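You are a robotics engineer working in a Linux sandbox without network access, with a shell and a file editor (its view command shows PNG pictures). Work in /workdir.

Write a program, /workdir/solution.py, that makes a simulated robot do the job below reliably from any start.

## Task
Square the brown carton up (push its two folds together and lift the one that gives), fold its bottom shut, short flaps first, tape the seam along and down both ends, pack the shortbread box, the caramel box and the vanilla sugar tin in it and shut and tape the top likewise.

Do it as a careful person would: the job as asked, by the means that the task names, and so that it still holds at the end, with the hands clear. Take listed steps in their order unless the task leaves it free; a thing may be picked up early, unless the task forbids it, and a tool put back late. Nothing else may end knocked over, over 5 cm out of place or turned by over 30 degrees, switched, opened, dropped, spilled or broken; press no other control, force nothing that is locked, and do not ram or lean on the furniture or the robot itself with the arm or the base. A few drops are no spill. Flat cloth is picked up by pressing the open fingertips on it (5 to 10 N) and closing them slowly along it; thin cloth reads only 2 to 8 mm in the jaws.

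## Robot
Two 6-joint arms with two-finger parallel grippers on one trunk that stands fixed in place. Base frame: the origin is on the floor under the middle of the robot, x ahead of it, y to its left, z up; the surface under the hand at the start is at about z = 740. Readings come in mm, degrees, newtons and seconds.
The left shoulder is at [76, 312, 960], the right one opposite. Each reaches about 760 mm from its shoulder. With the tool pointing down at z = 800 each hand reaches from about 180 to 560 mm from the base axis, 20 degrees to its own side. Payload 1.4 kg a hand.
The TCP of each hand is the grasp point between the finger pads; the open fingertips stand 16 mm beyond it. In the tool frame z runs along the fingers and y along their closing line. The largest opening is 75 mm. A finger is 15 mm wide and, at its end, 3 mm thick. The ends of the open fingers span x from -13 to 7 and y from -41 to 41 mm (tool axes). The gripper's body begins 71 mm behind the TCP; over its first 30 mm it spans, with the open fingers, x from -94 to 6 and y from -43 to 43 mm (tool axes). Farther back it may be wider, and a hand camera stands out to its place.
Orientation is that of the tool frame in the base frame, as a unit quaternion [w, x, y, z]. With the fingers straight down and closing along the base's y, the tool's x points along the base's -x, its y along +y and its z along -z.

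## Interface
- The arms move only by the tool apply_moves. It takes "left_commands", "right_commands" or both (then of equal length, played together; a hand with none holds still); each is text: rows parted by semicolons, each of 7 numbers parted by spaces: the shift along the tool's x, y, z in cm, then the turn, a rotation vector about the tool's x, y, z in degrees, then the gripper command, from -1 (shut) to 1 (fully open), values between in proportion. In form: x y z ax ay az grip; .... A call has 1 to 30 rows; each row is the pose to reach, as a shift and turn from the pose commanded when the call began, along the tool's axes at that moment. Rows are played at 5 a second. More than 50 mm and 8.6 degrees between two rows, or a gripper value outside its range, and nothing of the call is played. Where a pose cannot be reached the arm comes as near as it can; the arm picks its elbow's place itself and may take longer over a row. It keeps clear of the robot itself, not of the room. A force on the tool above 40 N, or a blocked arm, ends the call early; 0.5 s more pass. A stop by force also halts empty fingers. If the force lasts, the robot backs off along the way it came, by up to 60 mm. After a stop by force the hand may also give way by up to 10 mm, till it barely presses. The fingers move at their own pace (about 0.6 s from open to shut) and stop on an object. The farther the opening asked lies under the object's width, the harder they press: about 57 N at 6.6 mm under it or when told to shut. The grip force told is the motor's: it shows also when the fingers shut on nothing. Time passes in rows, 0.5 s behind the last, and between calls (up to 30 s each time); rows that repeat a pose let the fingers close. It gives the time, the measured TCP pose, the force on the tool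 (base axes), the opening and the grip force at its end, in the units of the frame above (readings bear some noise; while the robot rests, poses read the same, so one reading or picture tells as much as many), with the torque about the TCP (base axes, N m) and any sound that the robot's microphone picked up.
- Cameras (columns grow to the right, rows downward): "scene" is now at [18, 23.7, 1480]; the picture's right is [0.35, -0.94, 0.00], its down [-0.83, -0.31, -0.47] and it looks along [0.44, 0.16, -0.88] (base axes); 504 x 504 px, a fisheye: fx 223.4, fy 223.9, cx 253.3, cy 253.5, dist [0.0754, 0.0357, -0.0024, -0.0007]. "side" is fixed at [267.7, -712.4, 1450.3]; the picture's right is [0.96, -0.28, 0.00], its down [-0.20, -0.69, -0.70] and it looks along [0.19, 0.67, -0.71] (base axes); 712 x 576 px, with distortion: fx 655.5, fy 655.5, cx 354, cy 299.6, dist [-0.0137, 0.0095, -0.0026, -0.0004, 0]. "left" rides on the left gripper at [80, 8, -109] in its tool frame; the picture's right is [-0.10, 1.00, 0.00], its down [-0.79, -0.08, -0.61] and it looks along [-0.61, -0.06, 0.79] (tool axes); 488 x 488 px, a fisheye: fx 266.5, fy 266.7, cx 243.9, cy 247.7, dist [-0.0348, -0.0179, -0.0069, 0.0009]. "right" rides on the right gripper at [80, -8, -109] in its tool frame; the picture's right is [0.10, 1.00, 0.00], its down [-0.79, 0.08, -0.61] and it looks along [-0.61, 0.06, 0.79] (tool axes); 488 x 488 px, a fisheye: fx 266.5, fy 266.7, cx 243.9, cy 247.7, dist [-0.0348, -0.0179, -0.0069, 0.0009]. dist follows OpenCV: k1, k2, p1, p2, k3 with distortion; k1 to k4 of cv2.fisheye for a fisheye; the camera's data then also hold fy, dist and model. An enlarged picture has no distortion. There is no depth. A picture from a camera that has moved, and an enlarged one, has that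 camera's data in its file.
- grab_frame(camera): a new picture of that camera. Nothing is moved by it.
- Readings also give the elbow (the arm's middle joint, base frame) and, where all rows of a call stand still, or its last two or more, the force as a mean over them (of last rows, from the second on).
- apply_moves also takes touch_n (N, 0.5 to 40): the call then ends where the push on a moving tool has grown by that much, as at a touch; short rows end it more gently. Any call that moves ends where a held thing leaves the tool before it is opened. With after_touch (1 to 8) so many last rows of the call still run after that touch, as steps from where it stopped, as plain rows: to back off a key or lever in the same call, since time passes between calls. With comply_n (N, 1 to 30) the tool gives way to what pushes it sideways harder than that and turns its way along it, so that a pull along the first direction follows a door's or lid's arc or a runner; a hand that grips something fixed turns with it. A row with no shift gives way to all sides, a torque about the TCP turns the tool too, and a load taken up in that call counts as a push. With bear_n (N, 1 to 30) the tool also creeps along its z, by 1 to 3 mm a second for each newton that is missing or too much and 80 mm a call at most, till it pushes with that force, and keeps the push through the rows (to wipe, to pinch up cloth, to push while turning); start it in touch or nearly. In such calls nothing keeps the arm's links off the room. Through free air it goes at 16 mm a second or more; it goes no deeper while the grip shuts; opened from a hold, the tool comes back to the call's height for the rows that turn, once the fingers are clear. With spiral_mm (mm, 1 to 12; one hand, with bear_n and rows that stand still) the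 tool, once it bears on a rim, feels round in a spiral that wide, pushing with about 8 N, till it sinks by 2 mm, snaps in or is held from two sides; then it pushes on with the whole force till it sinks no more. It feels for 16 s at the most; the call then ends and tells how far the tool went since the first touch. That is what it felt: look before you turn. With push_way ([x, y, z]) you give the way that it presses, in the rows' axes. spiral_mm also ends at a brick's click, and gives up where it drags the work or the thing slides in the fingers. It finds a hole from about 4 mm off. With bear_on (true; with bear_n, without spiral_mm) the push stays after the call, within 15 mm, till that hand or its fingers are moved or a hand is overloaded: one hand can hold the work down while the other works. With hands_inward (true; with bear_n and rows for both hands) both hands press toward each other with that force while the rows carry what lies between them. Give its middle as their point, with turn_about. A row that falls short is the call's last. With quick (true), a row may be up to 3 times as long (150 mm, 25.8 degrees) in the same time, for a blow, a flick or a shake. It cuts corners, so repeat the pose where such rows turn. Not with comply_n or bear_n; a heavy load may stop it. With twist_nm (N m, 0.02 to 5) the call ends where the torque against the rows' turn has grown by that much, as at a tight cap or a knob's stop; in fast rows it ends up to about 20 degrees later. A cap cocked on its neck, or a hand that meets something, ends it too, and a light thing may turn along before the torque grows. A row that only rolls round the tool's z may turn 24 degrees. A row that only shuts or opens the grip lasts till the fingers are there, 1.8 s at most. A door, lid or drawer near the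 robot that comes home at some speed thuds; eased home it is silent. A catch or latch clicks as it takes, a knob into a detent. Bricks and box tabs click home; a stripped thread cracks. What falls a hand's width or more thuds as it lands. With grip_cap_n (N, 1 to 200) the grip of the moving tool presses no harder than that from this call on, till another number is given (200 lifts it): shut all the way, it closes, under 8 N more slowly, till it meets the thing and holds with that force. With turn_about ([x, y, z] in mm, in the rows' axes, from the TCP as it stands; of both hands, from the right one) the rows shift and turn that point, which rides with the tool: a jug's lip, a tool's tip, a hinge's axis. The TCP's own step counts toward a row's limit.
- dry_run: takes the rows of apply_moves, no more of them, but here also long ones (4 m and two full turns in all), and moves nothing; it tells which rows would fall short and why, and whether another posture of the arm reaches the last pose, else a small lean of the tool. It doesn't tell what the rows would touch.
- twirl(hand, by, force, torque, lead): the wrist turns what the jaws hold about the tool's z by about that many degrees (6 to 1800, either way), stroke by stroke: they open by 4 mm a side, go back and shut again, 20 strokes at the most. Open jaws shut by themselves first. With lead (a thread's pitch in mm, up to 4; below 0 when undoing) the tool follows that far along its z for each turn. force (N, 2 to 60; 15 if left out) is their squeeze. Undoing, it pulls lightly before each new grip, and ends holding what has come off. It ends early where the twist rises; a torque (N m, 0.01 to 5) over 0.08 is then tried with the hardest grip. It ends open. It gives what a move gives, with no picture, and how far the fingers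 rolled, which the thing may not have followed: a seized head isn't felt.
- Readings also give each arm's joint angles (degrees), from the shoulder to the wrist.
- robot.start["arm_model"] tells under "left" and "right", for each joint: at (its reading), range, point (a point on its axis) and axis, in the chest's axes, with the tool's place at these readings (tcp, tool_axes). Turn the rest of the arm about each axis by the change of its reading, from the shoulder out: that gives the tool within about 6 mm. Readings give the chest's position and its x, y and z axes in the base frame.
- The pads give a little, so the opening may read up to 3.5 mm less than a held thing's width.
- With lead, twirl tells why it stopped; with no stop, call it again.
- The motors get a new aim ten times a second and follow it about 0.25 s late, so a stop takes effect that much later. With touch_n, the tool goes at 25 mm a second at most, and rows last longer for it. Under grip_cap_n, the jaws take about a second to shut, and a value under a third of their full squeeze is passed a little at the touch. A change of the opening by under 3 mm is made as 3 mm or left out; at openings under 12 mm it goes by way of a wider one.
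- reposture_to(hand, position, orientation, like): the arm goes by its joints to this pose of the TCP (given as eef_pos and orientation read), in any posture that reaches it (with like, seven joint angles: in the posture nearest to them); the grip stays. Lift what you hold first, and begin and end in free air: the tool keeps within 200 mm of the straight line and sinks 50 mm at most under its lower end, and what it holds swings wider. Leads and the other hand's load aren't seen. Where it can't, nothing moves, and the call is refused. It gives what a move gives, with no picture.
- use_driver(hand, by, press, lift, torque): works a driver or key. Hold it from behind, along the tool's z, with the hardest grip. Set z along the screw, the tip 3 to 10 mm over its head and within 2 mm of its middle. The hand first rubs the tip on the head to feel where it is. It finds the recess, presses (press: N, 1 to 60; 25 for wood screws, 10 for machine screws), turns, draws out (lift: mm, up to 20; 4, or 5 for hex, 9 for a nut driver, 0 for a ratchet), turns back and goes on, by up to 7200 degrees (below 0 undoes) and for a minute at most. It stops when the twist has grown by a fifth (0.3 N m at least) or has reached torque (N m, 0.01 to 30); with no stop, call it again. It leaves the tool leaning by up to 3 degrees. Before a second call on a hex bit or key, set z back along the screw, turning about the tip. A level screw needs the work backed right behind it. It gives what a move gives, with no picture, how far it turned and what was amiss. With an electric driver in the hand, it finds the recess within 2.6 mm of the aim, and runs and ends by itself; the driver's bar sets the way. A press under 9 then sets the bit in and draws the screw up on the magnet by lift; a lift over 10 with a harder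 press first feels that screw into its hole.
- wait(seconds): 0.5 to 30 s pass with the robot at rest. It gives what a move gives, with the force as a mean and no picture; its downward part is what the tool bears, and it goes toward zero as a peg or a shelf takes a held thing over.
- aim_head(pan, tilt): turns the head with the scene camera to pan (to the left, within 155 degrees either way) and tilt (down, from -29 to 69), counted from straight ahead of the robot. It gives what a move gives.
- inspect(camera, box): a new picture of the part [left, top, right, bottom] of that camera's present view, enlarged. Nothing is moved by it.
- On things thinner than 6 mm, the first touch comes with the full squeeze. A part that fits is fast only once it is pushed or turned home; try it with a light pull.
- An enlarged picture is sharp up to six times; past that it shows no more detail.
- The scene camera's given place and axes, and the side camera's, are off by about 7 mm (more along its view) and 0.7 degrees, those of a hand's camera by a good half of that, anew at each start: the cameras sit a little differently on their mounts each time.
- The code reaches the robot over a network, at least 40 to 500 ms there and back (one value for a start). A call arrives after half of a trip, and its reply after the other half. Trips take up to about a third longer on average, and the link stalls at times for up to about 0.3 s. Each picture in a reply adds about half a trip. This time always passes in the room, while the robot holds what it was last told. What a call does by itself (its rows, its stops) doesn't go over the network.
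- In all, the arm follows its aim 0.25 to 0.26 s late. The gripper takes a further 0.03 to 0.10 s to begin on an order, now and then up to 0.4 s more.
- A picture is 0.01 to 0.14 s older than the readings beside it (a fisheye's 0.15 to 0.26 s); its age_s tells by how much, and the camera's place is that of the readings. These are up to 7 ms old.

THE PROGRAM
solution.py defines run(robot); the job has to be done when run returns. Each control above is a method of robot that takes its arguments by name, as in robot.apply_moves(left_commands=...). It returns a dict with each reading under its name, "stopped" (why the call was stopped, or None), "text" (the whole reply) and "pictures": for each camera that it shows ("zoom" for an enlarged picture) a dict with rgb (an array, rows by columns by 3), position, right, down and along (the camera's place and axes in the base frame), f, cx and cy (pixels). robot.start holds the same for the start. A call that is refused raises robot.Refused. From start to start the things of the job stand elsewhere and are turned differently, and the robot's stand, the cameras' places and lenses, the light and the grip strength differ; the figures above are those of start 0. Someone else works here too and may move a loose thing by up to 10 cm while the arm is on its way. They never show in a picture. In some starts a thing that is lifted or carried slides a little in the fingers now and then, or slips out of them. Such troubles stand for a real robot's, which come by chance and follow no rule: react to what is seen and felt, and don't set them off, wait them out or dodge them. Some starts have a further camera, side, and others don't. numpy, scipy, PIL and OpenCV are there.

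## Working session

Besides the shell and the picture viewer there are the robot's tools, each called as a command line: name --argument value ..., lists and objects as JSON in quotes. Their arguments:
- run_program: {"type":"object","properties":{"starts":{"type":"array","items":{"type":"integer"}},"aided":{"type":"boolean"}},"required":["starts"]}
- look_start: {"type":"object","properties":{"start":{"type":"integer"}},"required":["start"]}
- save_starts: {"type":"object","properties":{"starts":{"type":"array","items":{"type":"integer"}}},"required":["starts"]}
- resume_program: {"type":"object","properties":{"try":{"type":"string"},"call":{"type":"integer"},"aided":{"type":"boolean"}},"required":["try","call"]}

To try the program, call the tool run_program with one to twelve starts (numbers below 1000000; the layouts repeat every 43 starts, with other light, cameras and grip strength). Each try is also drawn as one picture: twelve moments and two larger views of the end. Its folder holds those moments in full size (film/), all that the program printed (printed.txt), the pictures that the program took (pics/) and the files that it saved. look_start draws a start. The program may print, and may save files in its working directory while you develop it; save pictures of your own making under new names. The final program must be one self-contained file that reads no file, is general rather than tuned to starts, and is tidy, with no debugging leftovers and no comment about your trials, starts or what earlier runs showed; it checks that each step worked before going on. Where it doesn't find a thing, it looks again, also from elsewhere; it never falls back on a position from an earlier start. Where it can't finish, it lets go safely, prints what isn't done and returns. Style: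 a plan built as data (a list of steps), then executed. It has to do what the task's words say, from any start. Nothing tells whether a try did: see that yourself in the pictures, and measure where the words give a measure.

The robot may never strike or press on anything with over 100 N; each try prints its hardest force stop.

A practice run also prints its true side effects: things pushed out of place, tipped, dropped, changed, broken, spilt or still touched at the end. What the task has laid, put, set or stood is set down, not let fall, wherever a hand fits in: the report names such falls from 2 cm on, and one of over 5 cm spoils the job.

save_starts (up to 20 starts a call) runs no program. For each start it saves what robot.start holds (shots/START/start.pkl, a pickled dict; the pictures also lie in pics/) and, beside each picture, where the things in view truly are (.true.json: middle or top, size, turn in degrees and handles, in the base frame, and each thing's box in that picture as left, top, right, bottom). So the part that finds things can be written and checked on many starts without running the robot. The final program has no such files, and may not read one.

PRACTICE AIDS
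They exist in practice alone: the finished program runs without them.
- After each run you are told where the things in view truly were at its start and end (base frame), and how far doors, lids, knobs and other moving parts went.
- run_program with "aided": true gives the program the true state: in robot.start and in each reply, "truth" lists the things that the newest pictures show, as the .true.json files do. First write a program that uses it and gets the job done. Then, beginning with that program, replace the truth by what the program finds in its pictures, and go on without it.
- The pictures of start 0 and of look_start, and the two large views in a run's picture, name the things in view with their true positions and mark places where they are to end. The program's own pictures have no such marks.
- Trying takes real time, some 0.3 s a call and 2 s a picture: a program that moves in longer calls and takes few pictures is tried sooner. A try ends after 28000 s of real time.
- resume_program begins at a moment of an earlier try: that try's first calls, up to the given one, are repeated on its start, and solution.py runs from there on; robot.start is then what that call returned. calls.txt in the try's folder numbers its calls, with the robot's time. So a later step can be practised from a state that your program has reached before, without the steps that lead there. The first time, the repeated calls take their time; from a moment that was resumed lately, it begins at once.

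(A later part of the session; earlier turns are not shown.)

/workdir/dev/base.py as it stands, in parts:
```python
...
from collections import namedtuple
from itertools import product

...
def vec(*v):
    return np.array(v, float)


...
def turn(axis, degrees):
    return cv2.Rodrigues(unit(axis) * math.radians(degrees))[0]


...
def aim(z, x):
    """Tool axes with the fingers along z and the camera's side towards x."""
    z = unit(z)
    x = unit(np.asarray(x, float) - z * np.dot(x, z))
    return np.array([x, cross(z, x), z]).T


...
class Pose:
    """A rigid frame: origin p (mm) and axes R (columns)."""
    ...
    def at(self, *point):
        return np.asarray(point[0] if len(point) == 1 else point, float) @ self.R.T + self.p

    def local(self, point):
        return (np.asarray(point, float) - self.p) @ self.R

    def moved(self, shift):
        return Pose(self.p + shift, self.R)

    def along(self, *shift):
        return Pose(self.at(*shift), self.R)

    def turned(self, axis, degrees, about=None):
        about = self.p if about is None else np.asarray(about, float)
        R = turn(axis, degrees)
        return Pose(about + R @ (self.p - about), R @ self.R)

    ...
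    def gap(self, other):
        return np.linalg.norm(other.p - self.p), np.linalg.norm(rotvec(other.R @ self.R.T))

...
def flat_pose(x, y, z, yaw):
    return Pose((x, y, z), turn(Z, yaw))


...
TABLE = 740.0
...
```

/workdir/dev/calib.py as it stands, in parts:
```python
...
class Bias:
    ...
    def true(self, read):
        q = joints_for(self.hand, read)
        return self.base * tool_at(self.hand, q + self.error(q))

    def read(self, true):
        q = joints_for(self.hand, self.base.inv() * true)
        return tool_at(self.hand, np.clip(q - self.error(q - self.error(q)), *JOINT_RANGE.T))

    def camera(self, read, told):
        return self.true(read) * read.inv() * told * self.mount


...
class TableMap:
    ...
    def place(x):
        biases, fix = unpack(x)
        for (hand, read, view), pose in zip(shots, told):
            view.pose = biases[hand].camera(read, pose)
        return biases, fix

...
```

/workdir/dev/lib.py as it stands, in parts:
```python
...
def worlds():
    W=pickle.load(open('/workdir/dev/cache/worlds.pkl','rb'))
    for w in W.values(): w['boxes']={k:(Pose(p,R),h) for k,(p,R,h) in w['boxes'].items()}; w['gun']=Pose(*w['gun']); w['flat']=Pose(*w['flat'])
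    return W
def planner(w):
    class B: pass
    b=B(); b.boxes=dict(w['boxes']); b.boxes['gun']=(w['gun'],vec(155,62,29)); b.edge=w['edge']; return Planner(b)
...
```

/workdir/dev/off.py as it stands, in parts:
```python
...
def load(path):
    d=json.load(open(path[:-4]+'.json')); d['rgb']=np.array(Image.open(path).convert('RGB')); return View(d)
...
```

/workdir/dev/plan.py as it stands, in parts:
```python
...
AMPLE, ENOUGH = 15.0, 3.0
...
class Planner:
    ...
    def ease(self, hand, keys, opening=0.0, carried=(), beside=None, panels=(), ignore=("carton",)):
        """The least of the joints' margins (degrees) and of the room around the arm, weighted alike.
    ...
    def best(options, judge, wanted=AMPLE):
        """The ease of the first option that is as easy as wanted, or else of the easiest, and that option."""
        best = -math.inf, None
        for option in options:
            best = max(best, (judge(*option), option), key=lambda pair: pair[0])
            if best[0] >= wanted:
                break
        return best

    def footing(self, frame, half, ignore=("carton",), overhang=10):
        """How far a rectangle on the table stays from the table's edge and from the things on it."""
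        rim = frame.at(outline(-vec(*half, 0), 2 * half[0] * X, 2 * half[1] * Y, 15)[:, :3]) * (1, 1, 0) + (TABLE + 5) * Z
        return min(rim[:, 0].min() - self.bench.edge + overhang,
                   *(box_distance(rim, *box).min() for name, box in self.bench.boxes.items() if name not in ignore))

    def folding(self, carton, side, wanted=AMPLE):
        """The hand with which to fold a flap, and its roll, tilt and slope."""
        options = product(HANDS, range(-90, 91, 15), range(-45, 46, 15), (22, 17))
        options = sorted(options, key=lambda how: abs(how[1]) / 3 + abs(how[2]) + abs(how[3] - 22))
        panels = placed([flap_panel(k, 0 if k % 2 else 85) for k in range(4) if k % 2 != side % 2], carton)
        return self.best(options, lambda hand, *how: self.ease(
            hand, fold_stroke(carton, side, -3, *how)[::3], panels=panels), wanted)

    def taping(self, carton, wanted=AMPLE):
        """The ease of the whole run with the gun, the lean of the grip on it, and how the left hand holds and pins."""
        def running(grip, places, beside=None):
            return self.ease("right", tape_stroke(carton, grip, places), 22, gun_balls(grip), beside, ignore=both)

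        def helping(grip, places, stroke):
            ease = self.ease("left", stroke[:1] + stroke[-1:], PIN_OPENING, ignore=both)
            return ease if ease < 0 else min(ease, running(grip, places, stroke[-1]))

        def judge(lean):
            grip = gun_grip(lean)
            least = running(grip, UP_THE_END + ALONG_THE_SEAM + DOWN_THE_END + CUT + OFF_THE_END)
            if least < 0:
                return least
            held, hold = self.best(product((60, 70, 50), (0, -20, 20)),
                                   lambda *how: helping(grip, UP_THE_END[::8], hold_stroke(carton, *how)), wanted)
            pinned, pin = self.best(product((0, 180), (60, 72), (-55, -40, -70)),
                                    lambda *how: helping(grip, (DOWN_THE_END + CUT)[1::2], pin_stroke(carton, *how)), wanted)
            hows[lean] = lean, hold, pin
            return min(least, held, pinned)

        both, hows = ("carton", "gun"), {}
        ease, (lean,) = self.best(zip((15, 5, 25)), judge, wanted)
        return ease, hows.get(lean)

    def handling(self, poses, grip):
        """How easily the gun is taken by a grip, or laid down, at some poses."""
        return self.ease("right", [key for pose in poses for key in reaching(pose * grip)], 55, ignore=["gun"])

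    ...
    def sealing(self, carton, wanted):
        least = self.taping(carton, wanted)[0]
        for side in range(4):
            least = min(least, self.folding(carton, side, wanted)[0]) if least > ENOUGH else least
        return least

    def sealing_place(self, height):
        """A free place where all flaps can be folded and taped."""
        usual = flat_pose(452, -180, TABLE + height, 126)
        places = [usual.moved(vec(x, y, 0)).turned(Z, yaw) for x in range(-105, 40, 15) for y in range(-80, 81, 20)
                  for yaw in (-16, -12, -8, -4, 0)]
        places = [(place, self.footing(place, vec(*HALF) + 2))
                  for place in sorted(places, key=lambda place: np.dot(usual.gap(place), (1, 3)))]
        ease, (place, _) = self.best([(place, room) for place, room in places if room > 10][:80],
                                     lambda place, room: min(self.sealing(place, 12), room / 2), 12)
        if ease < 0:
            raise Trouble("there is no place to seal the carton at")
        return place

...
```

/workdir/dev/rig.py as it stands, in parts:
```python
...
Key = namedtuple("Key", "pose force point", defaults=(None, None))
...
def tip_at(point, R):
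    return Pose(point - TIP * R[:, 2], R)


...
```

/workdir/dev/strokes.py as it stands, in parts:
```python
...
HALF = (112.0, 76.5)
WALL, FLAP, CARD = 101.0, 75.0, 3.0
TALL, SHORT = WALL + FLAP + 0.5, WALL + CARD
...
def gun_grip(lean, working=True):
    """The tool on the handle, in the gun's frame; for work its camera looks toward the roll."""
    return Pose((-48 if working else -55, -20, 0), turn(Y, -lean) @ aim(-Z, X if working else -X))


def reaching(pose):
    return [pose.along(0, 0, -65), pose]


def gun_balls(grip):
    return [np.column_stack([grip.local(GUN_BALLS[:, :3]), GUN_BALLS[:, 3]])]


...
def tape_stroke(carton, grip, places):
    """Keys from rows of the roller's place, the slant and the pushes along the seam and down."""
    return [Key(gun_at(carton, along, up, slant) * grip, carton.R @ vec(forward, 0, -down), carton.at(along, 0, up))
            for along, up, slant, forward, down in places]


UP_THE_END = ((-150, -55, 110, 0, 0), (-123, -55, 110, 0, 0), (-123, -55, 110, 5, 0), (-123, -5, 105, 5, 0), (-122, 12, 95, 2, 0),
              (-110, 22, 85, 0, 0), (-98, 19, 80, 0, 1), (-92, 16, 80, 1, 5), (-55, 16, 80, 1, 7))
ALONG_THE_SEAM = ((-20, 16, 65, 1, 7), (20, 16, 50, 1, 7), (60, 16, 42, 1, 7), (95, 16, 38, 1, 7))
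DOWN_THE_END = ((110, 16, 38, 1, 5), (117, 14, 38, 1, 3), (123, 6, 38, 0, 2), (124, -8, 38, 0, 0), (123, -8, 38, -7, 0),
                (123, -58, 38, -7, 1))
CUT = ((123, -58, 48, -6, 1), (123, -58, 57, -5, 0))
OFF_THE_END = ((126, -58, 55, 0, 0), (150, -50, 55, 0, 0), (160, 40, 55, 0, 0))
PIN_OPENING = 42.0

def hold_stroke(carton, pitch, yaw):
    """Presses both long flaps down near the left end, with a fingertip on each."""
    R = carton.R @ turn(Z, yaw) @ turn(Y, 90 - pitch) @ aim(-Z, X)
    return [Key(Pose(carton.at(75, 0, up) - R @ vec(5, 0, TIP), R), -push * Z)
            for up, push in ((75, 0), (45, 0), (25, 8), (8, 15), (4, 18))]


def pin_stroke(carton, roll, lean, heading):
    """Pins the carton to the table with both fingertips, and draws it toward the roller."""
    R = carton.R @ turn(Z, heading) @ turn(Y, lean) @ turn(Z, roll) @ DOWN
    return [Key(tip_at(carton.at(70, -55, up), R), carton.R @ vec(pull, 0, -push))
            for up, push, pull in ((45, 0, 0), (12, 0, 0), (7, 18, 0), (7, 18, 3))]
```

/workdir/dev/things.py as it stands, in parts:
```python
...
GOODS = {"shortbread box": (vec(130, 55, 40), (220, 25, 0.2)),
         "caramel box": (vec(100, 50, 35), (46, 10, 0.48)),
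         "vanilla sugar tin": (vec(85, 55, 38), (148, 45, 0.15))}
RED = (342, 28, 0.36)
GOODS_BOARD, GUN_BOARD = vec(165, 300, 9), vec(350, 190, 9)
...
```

```bash
cd /workdir/dev; sed -i 's/usual = flat_pose(452, -180, TABLE + height, 126)/usual = flat_pose(455, -175, TABLE + height, 129)/; s/for yaw in (-16, -12, -8, -4, 0)\]/for yaw in (-15, -11, -7, -3, 0, 3)]/' plan.py
cat > t.py <<'E'
from lib import *
W=worlds()
for k,w in W.items():
  P=planner(w); out=[]
  for H in (TALL,SHORT):
    t=time.time()
    try:
      C=P.sealing_place(H); out.append('%.0f %.0f %.0f tape %.0f fold %.0f room %.0f (%.0fs)'%(*C.p[:2],C.yaw,P.taping(C)[0],min(P.folding(C,s)[0] for s in range(4)),P.footing(C,vec(*HALF)+2),time.time()-t))
    except Trouble as e: out.append(str(e))
  L=w['boxes']['leaflet'][0]
  print(k,out,'edge %.0f'%w['edge'],L.p.round(),round(L.yaw))
E
time python3 t.py
```

```text
0 ['425 -155 129 tape 14 fold 13 room 55 (15s)', '455 -135 129 tape 12 fold 15 room 63 (29s)'] edge 252 [ 746. -186.  864.] 9
1 ['425 -155 129 tape 14 fold 13 room 53 (15s)', '455 -135 129 tape 12 fold 15 room 77 (27s)'] edge 254 [774. -40. 864.] 14
2 ['410 -175 126 tape 13 fold 14 room 32 (20s)', '440 -175 126 tape 9 fold 13 room 32 (21s)'] edge 190 [ 702. -214.  859.] -3
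4 ['455 -135 132 tape 13 fold 12 room 33 (28s)', '455 -155 129 tape 12 fold 12 room 35 (33s)'] edge 302 [ 820. -163.  864.] 4
5 ['455 -135 132 tape 13 fold 12 room 33 (29s)', '455 -135 129 tape 12 fold 15 room 35 (30s)'] edge 302 [805. -52. 864.] 19
6 ['440 -135 132 tape 14 fold 12 room 24 (27s)', '455 -135 129 tape 12 fold 15 room 41 (31s)'] edge 296 [782. -98. 859.] -6
7 ['425 -155 129 tape 14 fold 13 room 53 (14s)', '455 -135 129 tape 12 fold 15 room 83 (29s)'] edge 254 [802. -15. 864.] -7
9 ['380 -235 118 tape 8 fold 13 room 20 (16s)', 'there is no place to seal the carton at'] edge 192 [ 605. -193.  864.] 5
13 ['440 -155 129 tape 12 fold 13 room 22 (27s)', '455 -155 129 tape 12 fold 12 room 34 (30s)'] edge 300 [ 845. -286.  859.] -3
14 ['440 -135 132 tape 14 fold 12 room 37 (10s)', '470 -115 132 tape 14 fold 14 room 30 (19s)'] edge 202 [729. -73. 859.] 2
16 ['455 -135 132 tape 13 fold 12 room 35 (28s)', '455 -155 129 tape 12 fold 12 room 37 (31s)'] edge 300 [ 821. -200.  859.] -1
real	8m31.556s
user	8m28.965s
sys	0m0.113s
```

```bash
cd /workdir/dev; cat > t.py <<'E'
from lib import *
W=worlds(); P=planner(W[9]); both=("carton","gun")
for pl in ((380,-235,118),(392,-235,118),(392,-255,118),(392,-215,122),(392,-270,114)):
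  C=flat_pose(pl[0],pl[1],TABLE+SHORT,pl[2]); print(pl,'room %.0f'%P.footing(C,vec(*HALF)+2), 'fold',[round(P.folding(C,s,10)[0]) for s in range(4)])
  for lean in (5,15,25,35):
    grip=gun_grip(lean)
    run=lambda rows,beside=None:P.ease("right", tape_stroke(C, grip, rows), 22, gun_balls(grip), beside, ignore=both)
    def helping(rows,st):
        e=P.ease('left',st[:1]+st[-1:],PIN_OPENING,ignore=both); return e if e<0 else min(e,run(rows,st[-1]))
    print('  ',lean,[round(run([r])) for r in UP_THE_END+ALONG_THE_SEAM+DOWN_THE_END+CUT+OFF_THE_END],'-45:',round(run([(123,-45,38,-7,1)])),'41:',round(run([(123,-58,42,-7,1)])),
      'hold %.0f'%P.best(product((60, 70, 50), (0, -20, 20)),lambda *how: helping(UP_THE_END[::8], hold_stroke(C, *how)))[0],
      'pin %.0f'%P.best(product((0, 180), (60, 72), (-55, -40, -70)),lambda *how: helping((DOWN_THE_END + CUT)[1::2], pin_stroke(C, *how)))[0])
E
time python3 t.py
```

```text
(380, -235, 118) room 20 fold [15, 14, 13, 15]
   5 [15, 15, 15, 15, 15, 15, 15, 15, 15, 15, 12, 13, 15, 15, 15, 14, 11, 11, -13, -7, 0, -3, -4, 15] -45: -13 41: -11 hold 15 pin -16
   15 [15, 15, 15, 15, 15, 15, 15, 15, 15, 15, 15, 15, 15, 15, 13, 10, 10, 10, -13, -3, 4, 2, 8, 15] -45: -4 41: -9 hold 15 pin -13
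   25 [15, 15, 15, 15, 15, 15, 15, 15, 15, 15, 15, 15, 15, 15, 15, 13, 12, 13, -3, 9, 15, 15, 15, 15] -45: 6 41: 2 hold 15 pin -3
   35 [15, 15, 15, 15, 15, 15, 15, 15, 15, 15, 15, 15, 15, 15, 15, 15, 15, 15, 8, 15, 15, 15, 15, 15] -45: 15 41: 14 hold 15 pin 7
(392, -235, 118) room 8 fold [15, 14, 13, 15]
   5 [15, 15, 15, 15, 15, 15, 15, 15, 15, 15, 13, 14, 15, 15, 15, 15, 13, 13, -5, 1, 7, 5, 0, 15] -45: -5 41: -3 hold 15 pin -8
   15 [15, 15, 15, 15, 15, 15, 15, 15, 15, 15, 15, 15, 15, 15, 15, 15, 15, 15, -13, -2, 7, 5, 8, 15] -45: -4 41: -9 hold 15 pin -8
   25 [15, 15, 15, 15, 15, 15, 15, 15, 15, 15, 15, 15, 15, 15, 15, 15, 15, 15, -3, 9, 15, 15, 15, 15] -45: 6 41: 2 hold 15 pin -3
   35 [15, 15, 15, 15, 15, 15, 15, 15, 15, 15, 15, 15, 15, 15, 15, 15, 15, 15, 8, 15, 15, 15, 15, 15] -45: 15 41: 14 hold 15 pin 3
(392, -255, 118) room 10 fold [15, 15, 9, 15]
   5 [15, 15, 15, 15, 15, 15, 15, 15, 15, 15, 11, 11, 15, 15, 15, 15, 13, 13, -5, 1, 7, 5, 0, 15] -45: -5 41: -3 hold 15 pin -4
   15 [15, 15, 15, 15, 15, 15, 15, 15, 15, 15, 15, 15, 15, 15, 15, 15, 15, 15, -13, -2, 7, 5, 8, 15] -45: -4 41: -9 hold 15 pin -4
   25 [15, 15, 15, 15, 15, 15, 15, 15, 15, 15, 15, 15, 15, 15, 15, 15, 15, 15, -3, 9, 15, 15, 15, 15] -45: 6 41: 2 hold 15 pin -3
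   35 [15, 15, 15, 15, 15, 15, 15, 15, 15, 15, 15, 15, 15, 15, 15, 15, 15, 15, 8, 15, 15, 15, 15, 15] -45: 15 41: 14 hold 15 pin 8
(392, -215, 122) room 2 fold [15, 15, 12, 15]
   5 [15, 15, 15, 15, 15, 15, 15, 15, 15, 15, 13, 14, 15, 15, 15, 14, 11, 12, -10, -4, 4, 1, -3, 15] -45: -10 41: -8 hold 15 pin -12
   15 [15, 15, 15, 15, 15, 15, 15, 15, 15, 15, 15, 15, 15, 14, 11, 9, 8, 9, -13, -3, 5, 3, 8, 15] -45: -4 41: -9 hold 15 pin -13
   25 [15, 15, 15, 15, 15, 15, 15, 15, 15, 15, 15, 15, 15, 15, 12, 10, 10, 10, -3, 9, 15, 15, 15, 15] -45: 6 41: 2 hold 15 pin -3
   35 [15, 15, 15, 15, 15, 15, 15, 15, 15, 15, 15, 15, 15, 15, 15, 13, 12, 13, 8, 15, 15, 15, 15, 15] -45: 13 41: 14 hold 15 pin 8
(392, -270, 114) room 16 fold [15, 15, 11, 15]
   5 [15, 15, 15, 15, 15, 15, 15, 15, 15, 15, 11, 12, 15, 15, 15, 15, 15, 15, 1, 6, 8, 9, 5, 15] -45: 1 41: 3 hold 15 pin -5
   15 [15, 15, 15, 15, 15, 15, 15, 15, 15, 15, 15, 15, 15, 15, 15, 15, 15, 15, -10, 1, 10, 7, 9, 15] -45: -3 41: -6 hold 15 pin -10
   25 [15, 15, 15, 15, 15, 15, 15, 15, 15, 15, 15, 15, 15, 15, 15, 15, 15, 15, -3, 9, 15, 15, 15, 15] -45: 6 41: 2 hold 15 pin -5
   35 [15, 15, 15, 15, 15, 15, 15, 15, 15, 15, 15, 15, 15, 15, 15, 15, 15, 15, 8, 15, 15, 15, 15, 15] -45: 15 41: 14 hold 15 pin -6
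real	0m2.939s
user	0m3.038s
sys	0m0.048s
```

```bash
cd /workdir/dev; python3 - <<'E'
s=open('strokes.py').read()
a=s.index('UP_THE_END = '); b=s.index('def hold_stroke')
s=s[:a]+'''def up_the_end(push):
    return (-150, -55, 110, 0, 0), (-123, -55, 110, 0, 0), (-123, -55, 110, push, 0), (-123, -5, 105, push, 0)


def down_the_end(push):
    return (124, -8, 38, 0, 0), (123, -8, 38, -push, 0), (123, -58, 38, -push, 1)


def cutting(slant):
    return (123, -58, 48, -6, 1), (123, -58, slant, -5, 0)


ON_TO_THE_TOP = (-122, 12, 95, 2, 0), (-110, 22, 85, 0, 0), (-98, 19, 80, 0, 1), (-92, 16, 80, 1, 5), (-55, 16, 80, 1, 7)
ALONG_THE_SEAM = (-20, 16, 65, 1, 7), (20, 16, 50, 1, 7), (60, 16, 42, 1, 7), (95, 16, 38, 1, 7)
OVER_THE_EDGE = (110, 16, 38, 1, 5), (117, 14, 38, 1, 3), (123, 6, 38, 0, 2)
OFF_THE_END = (126, -58, 55, 0, 0), (150, -50, 55, 0, 0), (160, 40, 55, 0, 0)
PIN_OPENING = 42.0


'''+s[b:]
s+='''

# ---------------------------------------------------------------- the goods
#
# Their frames lie in their middles, with x along their length.

GRIP_DEPTH = 22.0


def goods_grip(size, ahead, facing, pitch=0, tilt=0):
    """The tool on a box's long sides, some way ahead of its middle, with the camera facing one of its ends."""
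    return tip_at(vec(facing * ahead, 0, size[2] / 2 - GRIP_DEPTH), turn(X, tilt) @ turn(Y, pitch) @ aim(-Z, facing * X))


def goods_balls(size, grip):
    centres = np.outer(np.linspace(-1, 1, 5) * (size[0] / 2 - 18), X)
    return np.column_stack([grip.local(centres), np.full(5, math.hypot(*size[1:]) / 2 - 3)])


def lane_stroke(carton, size, lane, facing):
    """Lowers a box lengthwise on to one side of the floor.

    The hand weaves, so that first its heel and then its camera pass the short flaps, and leans away from the wall.
    """
    end = 2 * CARD + size[2] - GRIP_DEPTH + 3.5
    keys = [tip_at(carton.at(facing * ahead, share * lane, up - SHORT),
                   carton.R @ turn(X, math.copysign(8 * share, lane)) @ aim(-Z, facing * X))
            for ahead, share, up in ((12, 0, 200 + size[2] - GRIP_DEPTH), (12, 0, 105), (6, 0.6, 90), (-12, 1, 78),
                                     (-12, 1, 56), (-3, 1, end + 8), (-3, 1, end))]
    return keys + [Key(keys[-1], -3 * Z)]


def top_stroke(carton, size, base, lean):
    """Lays a box crosswise on the others, out of the short flaps' way; the near flap passes between hand and camera."""
    end = 2 * CARD + base + size[2] - GRIP_DEPTH
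    keys = [tip_at(carton.at(0, 24, up - SHORT), carton.R @ turn(X, -share * lean) @ aim(-Z, Y))
            for share, up in ((1, 203 + size[2] - GRIP_DEPTH), (1, 165), (0, 125), (0, end + 8), (0, end))]
    return keys + [Key(keys[-1], -3 * Z)]
'''
open('strokes.py','w').write(s)

s=open('plan.py').read()
a=s.index('    def taping('); b=s.index('    def handling(')
s=s[:a]+'''    def taping(self, carton, wanted=AMPLE, leans=(15, 25, 5, 35)):
        """The ease of the whole run with the gun, the lean of the grip on it, and how the left hand holds and pins."""
        def running(grip, places, beside=None):
            return self.ease("right", tape_stroke(carton, grip, places), 22, gun_balls(grip), beside, ignore=both)

        def helping(grip, places, stroke):
            ease = self.ease("left", stroke[:1] + stroke[-1:], PIN_OPENING, ignore=both)
            return ease if ease < 0 else min(ease, running(grip, places, stroke[-1]))

        def judge(lean):
            grip, first, last = gun_grip(lean), up_the_end(5)[::2] + ON_TO_THE_TOP[::2], down_the_end(7) + cutting(57)[1:]
            least = running(grip, first + ALONG_THE_SEAM + last + OFF_THE_END)
            if least < 0:
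                return least
            held, hold = self.best(product((60, 70, 50), (0, -20, 20)),
                                   lambda *how: helping(grip, first[::4], hold_stroke(carton, *how)), wanted)
            pinned, pin = self.best(product((0, 180), (60, 72), (-55, -40, -70)),
                                    lambda *how: helping(grip, last, pin_stroke(carton, *how)), wanted)
            hows[lean] = lean, hold, pin
            return min(least, held, pinned)

        both, hows = ("carton", "gun"), {}
        ease, (lean,) = self.best(zip(leans), judge, wanted)
        return ease, hows.get(lean)

'''+s[b:]
s=s.replace("usual = flat_pose(455, -175, TABLE + height, 129)","usual = flat_pose(450, -150, TABLE + height, 130)")
s=s.replace('''for y in range(-80, 81, 20)
                  for yaw in (-15, -11, -7, -3, 0, 3)]''','''for y in range(-120, 41, 20)
                  for yaw in (-15, -12, -8, -4, 0, 2)]''')
s=s.replace("min(self.sealing(place, 12), room / 2), 12)","min(self.sealing(place, 10), room / 2), 10)")
s+='''
    def picking(self, hand, name, place, pitches=(0,), tilts=(0,)):
        """How easily a hand takes one of the goods from a place, and its facing, pitch and tilt."""
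        def judge(*how):
            grip = goods_grip(size, PACKING[name][0], *how)
            keys = reaching(place * grip) + [(place * grip).moved(30 * Z)]
            return self.ease(hand, keys, 75, ignore=[name]) - abs(how[2]) / 5 - abs(how[1]) / 10

        size = 2 * self.bench.boxes[name][1]
        return self.best(sorted(product((1, -1), pitches, tilts), key=lambda how: abs(how[1]) + 2 * abs(how[2])), judge, 8)

    def free_spots(self, name, near):
        """Places on the bare table for one of the goods, with room for the fingers, the nearest to a point first."""
        half = self.bench.boxes[name][1]
        places = [flat_pose(x, y, TABLE + half[2], yaw) for x in range(250, 480, 20) for y in range(-100, 161, 20)
                  for yaw in range(0, 180, 30)]
        places.sort(key=lambda place: np.linalg.norm(place.p[:2] - near))
        return (place for place in places if self.footing(place, half[:2] + (0, 12), [name], 5) > 8)

    def relaying(self, name, pitch):
        """A place at which the left hand can leave one of the goods for the right one, and which way it faces there."""
        def judge(place):
            ease, hows[id(place)] = self.picking("left", name, place, (pitch,))
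            return min(ease, self.picking("right", name, place)[0]) if ease > 0 else ease

        hows = {}
        ease, (place,) = self.best(zip(islice(self.free_spots(name, (340, 10)), 150)), judge, 8)
        return ease, place, hows[id(place)][0]

    def packing(self, carton, name):
        """The ease of lowering one of the goods into the carton, and the stroke that does it."""
        size, lane = 2 * self.bench.boxes[name][1], PACKING[name][1]
        strokes = ([lane_stroke(carton, size, lane, facing) for facing in (1, -1)] if lane
                   else [top_stroke(carton, size, 40, lean) for lean in (0, 8, 15)])
        ease, (stroke,) = self.best(zip(strokes), lambda keys: self.ease("right", keys, size[1], ignore=("carton", name)), 8)
        return ease, stroke
'''
open('plan.py','w').write(s)
s=open('base.py').read().replace("from itertools import product","from itertools import islice, product"); open('base.py','w').write(s)
s=open('things.py').read().replace('RED = (342','PACKING = {"shortbread box": (3, 35), "caramel box": (3, -37), "vanilla sugar tin": (12, None)}\nRED = (342'); open('things.py','w').write(s)
E
cat > t.py <<'E'
from lib import *
W=worlds()
for k,w in W.items():
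  P=planner(w); out=[]
  t=time.time(); C=P.sealing_place(SHORT); print(k,'%.0f %.0f %.0f (%.0fs)'%(*C.p[:2],C.yaw,time.time()-t),P.taping(C))
  P.bench.boxes['carton']=(C.along(0,0,-15),vec(114,80,90))
  for n in GOODS:
    pl=P.bench.boxes[n][0]; t=time.time()
    r=P.picking('right',n,pl,tilts=(0,8,-8)); l=P.picking('left',n,pl,(0,15,-15),(0,7,-7,14,-14,21,-21,28,-28)); e,place,f=P.relaying(n,l[1][1])
    print('   ',n[:7],pl.p[:2].round(),round(pl.yaw),'R %.0f'%r[0],'L %.0f'%l[0],l[1],'relay %.0f'%e,place.p[:2],round(place.yaw),'pack %.0f'%P.packing(C,n)[0],'(%.0fs)'%(time.time()-t))
    P.bench.boxes[n]=(Pose((0,0,0)),P.bench.boxes[n][1])
E
time python3 t.py
```

```text
0 465 -150 130 (3s) (np.float64(14.036649670938587), (15, (50, 0), (180, 72, -55)))
    shortbr [607. 149.] 58 R -50 L 9 (1, -15, -7) relay 11 [330.  20.] 30 pack 3 (0s)
    caramel [517. 203.] 62 R -50 L 15 (1, 0, 0) relay 13 [330.  20.] 60 pack 4 (0s)
    vanilla [431. 266.] 66 R -50 L 14 (1, 0, 0) relay 11 [330.  20.] 60 pack 10 (0s)
1 465 -150 130 (3s) (np.float64(14.036649670938587), (15, (50, 0), (180, 72, -55)))
    shortbr [562. 291.] 90 R -50 L 11 (1, 0, 0) relay 9 [330.  20.] 30 pack 3 (0s)
    caramel [457. 287.] 95 R -50 L 15 (1, 0, 0) relay 13 [330.  20.] 60 pack 4 (0s)
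    vanilla [351. 294.] 99 R -50 L 15 (1, 0, 0) relay 11 [330.  20.] 60 pack 10 (0s)
2 450 -190 126 (10s) (np.float64(10.596521583389727), (15, (50, 0), (0, 60, -55)))
    shortbr [535.  68.] 85 R -50 L 14 (1, 0, -7) relay 5 [ 250. -100.] 90 pack 7 (0s)
    caramel [430.  73.] 90 R -50 L 15 (1, 0, 0) relay 5 [ 250. -100.] 90 pack 8 (0s)
    vanilla [325.  89.] 94 R 15 L 15 (1, 0, 0) relay 7 [ 250. -100.] 90 pack 14 (0s)
4 465 -150 130 (3s) (np.float64(12.954345734277084), (15, (50, 0), (0, 60, -55)))Traceback (most recent call last):
  File "/workdir/dev/t.py", line 9, in <module>
    r=P.picking('right',n,pl,tilts=(0,8,-8)); l=P.picking('left',n,pl,(0,15,-15),(0,7,-7,14,-14,21,-21,28,-28)); e,place,f=P.relaying(n,l[1][1])
                                                                                                                           ~~~~~~~~~~^^^^^^^^^^^
  File "plan.py", line 264, in relaying
    ease, (place,) = self.best(zip(islice(self.free_spots(name, (340, 10)), 150)), judge, 8)
          ^^^^^^^^
TypeError: cannot unpack non-iterable NoneType object

real	0m22.087s
user	0m20.951s
sys	0m0.200s
```

```bash
cd /workdir/dev; python3 - <<'E'
s=open('strokes.py').read()
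a=s.index('def lane_stroke')
s=s[:a]+'''def lane_stroke(carton, size, lane, facing, lean):
    """Lowers a box lengthwise on to one side of the floor.

    The hand weaves, so that first its heel and then its camera pass the short flaps, and tilts away from the wall.
    """
    end, tilt = 2 * CARD + size[2] - GRIP_DEPTH + 3.5, math.copysign(8, lane)
    keys = [tip_at(carton.at(facing * ahead, share * lane, up - SHORT),
                   carton.R @ turn(X, share * tilt - lean * (up > 150)) @ aim(-Z, facing * X))
            for ahead, share, up in ((12, 0, 202 + size[2] - GRIP_DEPTH), (12, 0, 165), (12, 0, 105), (6, 0.6, 90), (-12, 1, 78),
                                     (-12, 1, 56), (-3, 1, end + 8), (-3, 1, end))]
    return keys + [Key(keys[-1], -3 * Z)]


def top_stroke(carton, size, base, lean):
    """Lays a box crosswise on the others, out of the short flaps' way; the near flap passes between hand and camera."""
    end = 2 * CARD + base + size[2] - GRIP_DEPTH
    keys = [tip_at(carton.at(0, 24, up - SHORT), carton.R @ turn(X, -lean * (up > 150)) @ aim(-Z, Y))
            for up in (204 + size[2] - GRIP_DEPTH, 165, 125, end + 8, end)]
    return keys + [Key(keys[-1], -3 * Z)]
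'''
open('strokes.py','w').write(s)
s=open('plan.py').read()
a=s.index('    def free_spots')
s=s[:a]+'''    def free_spots(self, name):
        """Places on the bare table between the arms for one of the goods, with room for the fingers."""
        half = self.bench.boxes[name][1]
        places = [flat_pose(x, y, TABLE + half[2], yaw) for x in range(250, 480, 15) for y in range(-120, 141, 15)
                  for yaw in range(0, 180, 20)]
        places.sort(key=lambda place: math.hypot(place.p[0] - 340, place.p[1]))
        return (place for place in places if self.footing(place, half[:2] + (0, 10), [name], 5) > 10)

    def relaying(self, name, pitch):
        """A place at which the left hand can leave one of the goods for the right one, and which way it faces there."""
        def judge(place, facing):
            ease = self.taking("left", name, place, facing, pitch, 0)
            return min(ease, self.picking("right", name, place)[0]) if ease > 0 else ease

        return self.best(((place, facing) for place in islice(self.free_spots(name), 100) for facing in (1, -1)), judge, 7)

    def packing(self, carton, name):
        """The ease of lowering one of the goods into the carton, and the stroke that does it."""
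        size, lane = 2 * self.bench.boxes[name][1], PACKING[name][1]
        strokes = [lane_stroke(carton, size, lane, facing, lean) if lane else top_stroke(carton, size, 40, lean)
                   for lean in (0, 6, 12) for facing in (1, -1)]
        ease, (stroke,) = self.best(zip(strokes), lambda keys: self.ease("right", keys, size[1], ignore=("carton", name)), 7)
        return ease, stroke

    def filling(self, carton, names):
        """How easily some goods are brought into the carton, were it to stand at a place."""
        boxes, kept = self.bench.boxes, self.bench.boxes["carton"]
        boxes["carton"] = carton.along(0, 0, FLAP - TALL / 2), vec(HALF[0] + 2, HALF[1] + 6, TALL / 2)
        least = min(self.packing(carton, name)[0] for name in names)
        if least > 0:
            least = min(least, self.relaying(names[0], 0)[0])
        boxes["carton"] = kept
        return least

    def packing_place(self, names):
        """A free place for filling the carton, as near as can be to where it will be sealed."""
        sealing = self.sealing_place(SHORT)
        places = [sealing.moved(vec(x, y, 0)).turned(Z, yaw) for x in range(-75, 30, 25) for y in range(-150, 31, 30)
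                  for yaw in (0, -15, -30)]
        places = [place for place in sorted(places, key=lambda place: np.dot(sealing.gap(place), (1, 2)))
                  if self.footing(place, vec(*HALF) + 2) > 10]
        return self.best(zip(places), lambda place: self.filling(place, names), 7)[1][0]
'''
a=s.index('    def picking'); b=s.index('    def free_spots')
s=s[:a]+'''    def taking(self, hand, name, place, facing, pitch, tilt):
        """How easily a hand takes one of the goods from a place, or leaves it there."""
        pose = place * goods_grip(2 * self.bench.boxes[name][1], PACKING[name][0], facing, pitch, tilt)
        return self.ease(hand, [*reaching(pose), pose.moved(30 * Z)], 75, ignore=[name]) - abs(tilt) / 5 - abs(pitch) / 10

    def picking(self, hand, name, place, pitches=(0,), tilts=(0,)):
        """The facing, pitch and tilt with which a hand best takes one of the goods from a place."""
        hows = sorted(product((1, -1), pitches, tilts), key=lambda how: abs(how[1]) + 2 * abs(how[2]))
        return self.best(hows, lambda *how: self.taking(hand, name, place, *how), 7)

'''+s[b:]
s=s.replace("best = -math.inf, None","best = -99.0, None")
open('plan.py','w').write(s)
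E
cat > t.py <<'E'
from lib import *
W=worlds()
for k,w in W.items():
  P=planner(w); out=[]; P.bench.boxes['carton']=None
  t=time.time(); S=P.sealing_place(SHORT); t1=time.time()-t; P.sealing_place=lambda h:S; C=P.packing_place(list(GOODS)); print(k,'seal %.0f %.0f %.0f (%.0fs) ease %.0f'%(*S.p[:2],S.yaw,t1,P.taping(S)[0]),'pack %.0f %.0f %.0f (%.0fs)'%(*C.p[:2],C.yaw,time.time()-t-t1))
  P.bench.boxes['carton']=(C.along(0,0,-15),vec(114,80,90))
  for n in GOODS:
    pl=P.bench.boxes[n][0]; t=time.time()
    r=P.picking('right',n,pl,tilts=(0,8,-8)); l=P.picking('left',n,pl,(0,15,-15),(0,7,-7,14,-14,21,-21,28,-28)); e,(place,f)=P.relaying(n,l[1][1])
    print('   ',n[:7],pl.p[:2].round(),round(pl.yaw),'R %.0f'%r[0],'L %.0f'%l[0],l[1],'relay %.0f'%e,place.p[:2],round(place.yaw),'pack %.0f'%P.packing(C,n)[0],'(%.0fs)'%(time.time()-t))
    P.bench.boxes[n]=(Pose((0,0,0)),P.bench.boxes[n][1])
E
time python3 t.py
```

```text
0 seal 465 -150 130 (3s) ease 14 pack 465 -150 130 (0s)
    shortbr [607. 149.] 58 R -50 L 9 (1, -15, -7) relay 12 [340.  30.] 20 pack 9 (0s)
    caramel [517. 203.] 62 R -50 L 15 (1, 0, 0) relay 10 [325.  15.] 20 pack 10 (0s)
    vanilla [431. 266.] 66 R -50 L 14 (1, 0, 0) relay 10 [325.  15.] 20 pack 15 (0s)
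1 seal 465 -150 130 (3s) ease 14 pack 465 -150 130 (0s)
    shortbr [562. 291.] 90 R -50 L 11 (1, 0, 0) relay 7 [340.  15.] 60 pack 9 (0s)
    caramel [457. 287.] 95 R -50 L 15 (1, 0, 0) relay 10 [325.  15.] 20 pack 10 (0s)
    vanilla [351. 294.] 99 R -50 L 15 (1, 0, 0) relay 10 [325.  15.] 20 pack 15 (0s)
2 seal 450 -190 126 (10s) ease 11 pack 475 -190 111 (8s)
    shortbr [535.  68.] 85 R -50 L 14 (1, 0, -7) relay 15 [280. -90.] 80 pack 11 (0s)
    caramel [430.  73.] 90 R -50 L 15 (1, 0, 0) relay 15 [280. -75.] 80 pack 12 (0s)
    vanilla [325.  89.] 94 R 15 L 15 (1, 0, 0) relay 10 [295. -75.] 60 pack 7 (0s)
4 seal 465 -150 130 (3s) ease 13 pack 490 -180 130 (5s)
    shortbr [607.  74.] 62 R -50 L 2 (-1, 0, -21) relay 13 [370.   0.] 60 pack 15 (0s)
    caramel [513. 122.] 66 R -50 L 15 (1, 0, 0) relay 7 [370.   0.] 20 pack 15 (0s)
    vanilla [423. 178.] 70 R -50 L 15 (1, 0, 0) relay 10 [370.   0.] 60 pack 13 (0s)
5 seal 465 -150 130 (3s) ease 14 pack 465 -150 130 (1s)
    shortbr [461. 413.] -175 R -50 L 15 (1, 0, 0) relay 13 [370.  45.] 60 pack 9 (0s)
    caramel [474. 309.] -170 R -50 L 15 (1, 0, 0) relay 8 [370.  45.] 40 pack 10 (0s)
    vanilla [476. 203.] -166 R -50 L 15 (1, 0, 0) relay 10 [370.  45.] 60 pack 15 (0s)
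6 seal 465 -150 130 (3s) ease 14 pack 465 -210 130 (11s)
    shortbr [395.  94.] -3 R 13 L 15 (-1, 0, 0) relay 9 [400.   0.] 0 pack 10 (0s)
    caramel [398. 199.] 1 R -50 L 15 (-1, 0, 0) relay 8 [370. -15.] 20 pack 11 (0s)
    vanilla [410. 305.] 6 R -50 L 15 (-1, 0, 0) relay 9 [355. -15.] 20 pack 9 (0s)
7 seal 465 -150 130 (3s) ease 14 pack 465 -150 130 (0s)
    shortbr [418. 378.] -136 R -50 L 15 (1, 0, 0) relay 7 [340.  15.] 60 pack 9 (0s)
    caramel [493. 304.] -132 R -50 L 15 (1, 0, 0) relay 10 [325.  15.] 20 pack 10 (0s)
    vanilla [561. 222.] -128 R -50 L 14 (1, 0, 7) relay 10 [325.  15.] 20 pack 15 (0s)
9 seal 375 -230 122 (6s) ease 3 pack 375 -230 122 (0s)
    shortbr [515. 267.] 124 R -50 L 15 (1, 0, 0) relay 15 [340.   0.] 0 pack 12 (0s)
    caramel [429. 205.] 128 R -50 L 14 (1, 0, 0) relay 15 [340.   0.] 0 pack 13 (0s)
    vanilla [337. 152.] 133 R 13 L 15 (1, 0, 0) relay 15 [340.   0.] 0 pack 11 (0s)
13 seal 465 -150 130 (3s) ease 13 pack 490 -210 130 (9s)
    shortbr [628. 208.] 116 R -50 L 7 (1, 15, -14) relay 14 [355.   0.] 80 pack 15 (0s)
    caramel [535. 159.] 121 R -50 L 8 (1, 0, -7) relay 13 [355.  15.] 80 pack 15 (0s)
    vanilla [437. 118.] 125 R 9 L 15 (1, 0, 0) relay 10 [355.   0.] 0 pack 14 (0s)
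14 seal 465 -150 130 (2s) ease 14 pack 465 -150 130 (0s)
    shortbr [574. 362.] 119 R -50 L 10 (-1, 0, 0) relay 7 [340.  15.] 60 pack 9 (0s)
    caramel [483. 309.] 123 R -50 L 15 (1, 0, 0) relay 10 [325.  15.] 20 pack 10 (0s)
    vanilla [387. 264.] 127 R -50 L 15 (1, 0, 0) relay 10 [325.  15.] 20 pack 15 (0s)
16 seal 465 -150 130 (2s) ease 13 pack 465 -150 130 (0s)
    shortbr [710. 255.] 126 R -50 L -50 (1, 0, 0) relay 13 [370.  45.] 60 pack 9 (0s)
    caramel [627. 190.] 131 R -50 L 1 (1, 15, -14) relay 12 [370.  15.] 60 pack 10 (0s)
    vanilla [538. 133.] 135 R -50 L 14 (1, 15, 0) relay 12 [355.  15.] 60 pack 15 (0s)
real	1m20.380s
user	1m18.697s
sys	0m0.114s
```

```bash
cd /workdir/dev; python3 - <<'E'
s=open('strokes.py').read()
a=s.index('def goods_grip'); b=s.index('def goods_balls')
s=s[:a]+'''def goods_grip(size, ahead, facing, pitch=0, tilt=0, twist=0):
    """The tool on a box's long sides, some way ahead of its middle, with the camera facing one of its ends.

    A tilt or twist across the box is gone once the fingers have shut: the box turns to lie flat between them.
    """
    return tip_at(vec(facing * ahead, 0, size[2] / 2 - GRIP_DEPTH + abs(tilt) / 7),
                  turn(Z, twist) @ turn(X, tilt) @ turn(Y, pitch) @ aim(-Z, facing * X))


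'''+s[b:]
open('strokes.py','w').write(s)
s=open('plan.py').read()
a=s.index('    def taking'); b=s.index('    def free_spots')
s=s[:a]+'''    def taking(self, hand, name, place, *how):
        """How easily a hand takes one of the goods from a place, or leaves it there."""
        pose = place * goods_grip(2 * self.bench.boxes[name][1], PACKING[name][0], *how)
        return self.ease(hand, [pose, reaching(pose)[0], pose.moved(30 * Z)], 75, ignore=[name])

    def picking(self, hand, name, place):
        """How a hand best takes one of the goods from a place; the right one has to hold it squarely."""
        hows = [(1,), (-1,)] if hand == "right" else sorted(
            product((1, -1), range(-60, 61, 15), range(-21, 22, 7), (0, -10, 10, -18, 18)),
            key=lambda how: np.dot(np.abs(how[1:]), (1, 2.5, 2.5)))
        return self.best(hows, lambda *how: self.taking(hand, name, place, *how), 6)

'''+s[b:]
s=s.replace('''self.taking("left", name, place, facing, pitch, 0)''','''self.taking("left", name, place, facing, pitch)''')
open('plan.py','w').write(s)
E
cat > t.py <<'E'
from lib import *
import json
W=worlds(); P=planner(W[16]); P.bench.boxes={}
for f in sorted(glob.glob('/workdir/shots/*/pics/*scene.true.json'),key=lambda f:int(f.split('/')[3])):
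    T=json.load(open(f)); T=T if isinstance(T,list) else T.get('things',T); out=[]
    T={t['name']:t for t in T}
    P.bench.boxes={n:(flat_pose(*T[n]['centre'],T[n]['yaw']),GOODS[n][0]/2) for n in GOODS if n in T}
    for n in list(P.bench.boxes):
        pl=P.bench.boxes[n][0]; e,how=P.picking('left',n,pl); out.append('%s %.0f %.0f %.0f: %.0f %s'%(n[:4],*pl.p[:2],pl.yaw,e,how)); del P.bench.boxes[n]
    print(f.split('/')[3],*out)
n='shortbread box'
for d in (620,650,680,700):
    out=[]
    for yaw in (0,30,60,75,90,105,120):
        pl=flat_pose(60+d,300,769,yaw); P.bench.boxes={n:(pl,GOODS[n][0]/2)}; e,how=P.picking('left',n,pl); out.append('%.0f%s'%(e,how[1:]))
    print(d,*out)
E
time python3 t.py
```

```text
0 shor 607 149 58: 13 (1, -15, -7, 0) cara 517 203 62: 15 (1, 0, 0, 0) vani 431 266 66: 14 (1, 0, 0, 0)
1 shor 562 291 90: 11 (1, 0, 0, 0) cara 457 287 95: 15 (1, 0, 0, 0) vani 351 294 99: 15 (1, 0, 0, 0)
2 shor 535 68 85: 8 (1, 15, 0, 0) cara 430 73 90: 15 (1, 0, 0, 0) vani 325 89 94: 15 (1, 0, 0, 0)
3 shor 398 222 -112: 15 (1, 0, 0, 0) cara 496 185 -108: 15 (1, 0, 0, 0) vani 592 138 -104: 6 (1, 0, 7, 0)
4 shor 607 74 62: 6 (1, 0, -21, 0) cara 513 122 66: 15 (1, 0, 0, 0) vani 423 178 70: 15 (1, 0, 0, 0)
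5 shor 461 413 -175: 15 (1, 0, 0, 0) cara 474 309 -170: 15 (1, 0, 0, 0) vani 476 203 -166: 15 (1, 0, 0, 0)
6 shor 395 94 -3: 15 (-1, 0, 0, 0) cara 398 199 1: 15 (-1, 0, 0, 0) vani 410 305 6: 15 (-1, 0, 0, 0)
7 shor 418 378 -136: 15 (1, 0, 0, 0) cara 493 304 -132: 15 (1, 0, 0, 0) vani 561 222 -128: 15 (1, 15, 0, 0)
8 shor 455 255 -134: 15 (1, 0, 0, 0) cara 533 184 -130: 12 (1, 0, 0, 0) vani 604 106 -126: 14 (-1, 0, 14, 0)
9 shor 515 267 124: 15 (1, 0, 0, 0) cara 429 205 128: 14 (1, 0, 0, 0) vani 337 152 133: 15 (1, 0, 0, 0)
10 shor 442 143 -17: 15 (-1, 0, 0, 0) cara 470 244 -12: 15 (-1, 0, 0, 0) vani 507 344 -8: 15 (-1, 0, 0, 0)
11 shor 538 295 156: 15 (1, 15, 0, 0) cara 497 199 160: 15 (1, 0, 0, 0) vani 446 105 164: 15 (1, 0, 0, 0)
12 shor 424 234 147: 15 (1, 0, 0, 0) cara 369 144 152: 15 (1, 0, 0, 0) vani 306 58 156: 15 (1, 0, 0, 0)
13 shor 628 208 116: 7 (1, 30, 0, 0) cara 535 159 121: 15 (1, 15, 0, 0) vani 437 118 125: 15 (1, 0, 0, 0)
14 shor 574 362 119: 10 (-1, 0, 0, 0) cara 483 309 123: 15 (1, 0, 0, 0) vani 387 264 127: 15 (1, 0, 0, 0)
15 shor 426 155 106: 15 (1, 0, 0, 0) cara 326 124 110: 15 (1, 0, 0, 0) vani 222 102 114: 8 (1, -15, 14, 0)
16 shor 710 255 126: 13 (1, 45, -14, 0) cara 627 190 131: 15 (1, 30, 0, 0) vani 538 133 135: 15 (1, 15, 0, 0)
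17 shor 681 125 75: 5 (1, 45, -21, 18) cara 578 148 80: 9 (1, 0, -7, 0) vani 478 182 84: 15 (1, 0, 0, 0)
18 shor 564 123 41: 6 (1, -15, 0, 0) cara 492 200 46: 15 (-1, 0, 0, 0) vani 428 284 50: 15 (-1, 0, 0, 0)
19 shor 483 331 -136: 15 (1, 0, 0, 0) cara 557 257 -132: 15 (1, 15, 0, 0) vani 626 176 -128: 9 (-1, 30, 0, 0)
620 15(-45, 0, 0) 15(-45, 0, 0) 6(-30, -7, 0) 13(0, -21, 0) 11(0, -21, -10) 13(0, -21, 0) 6(30, -7, 0)
650 15(-45, 0, 0) 15(-45, 0, 0) 7(-30, -21, 0) 12(-30, -21, -10) -50(0, 0, 0) 12(30, -21, 10) 7(30, -21, 0)
680 11(-45, 0, 0) 15(-45, -14, 0) 15(-45, -21, -10) 4(-60, -21, -18) -50(0, 0, 0) 4(60, -21, 18) 15(45, -21, 10)
700 5(-45, -21, 18) 9(-45, -21, 0) 4(-60, -21, -10) -50(0, 0, 0) -50(0, 0, 0) -50(0, 0, 0) 4(60, -21, 10)
real	0m2.148s
user	0m2.084s
sys	0m0.102s
```

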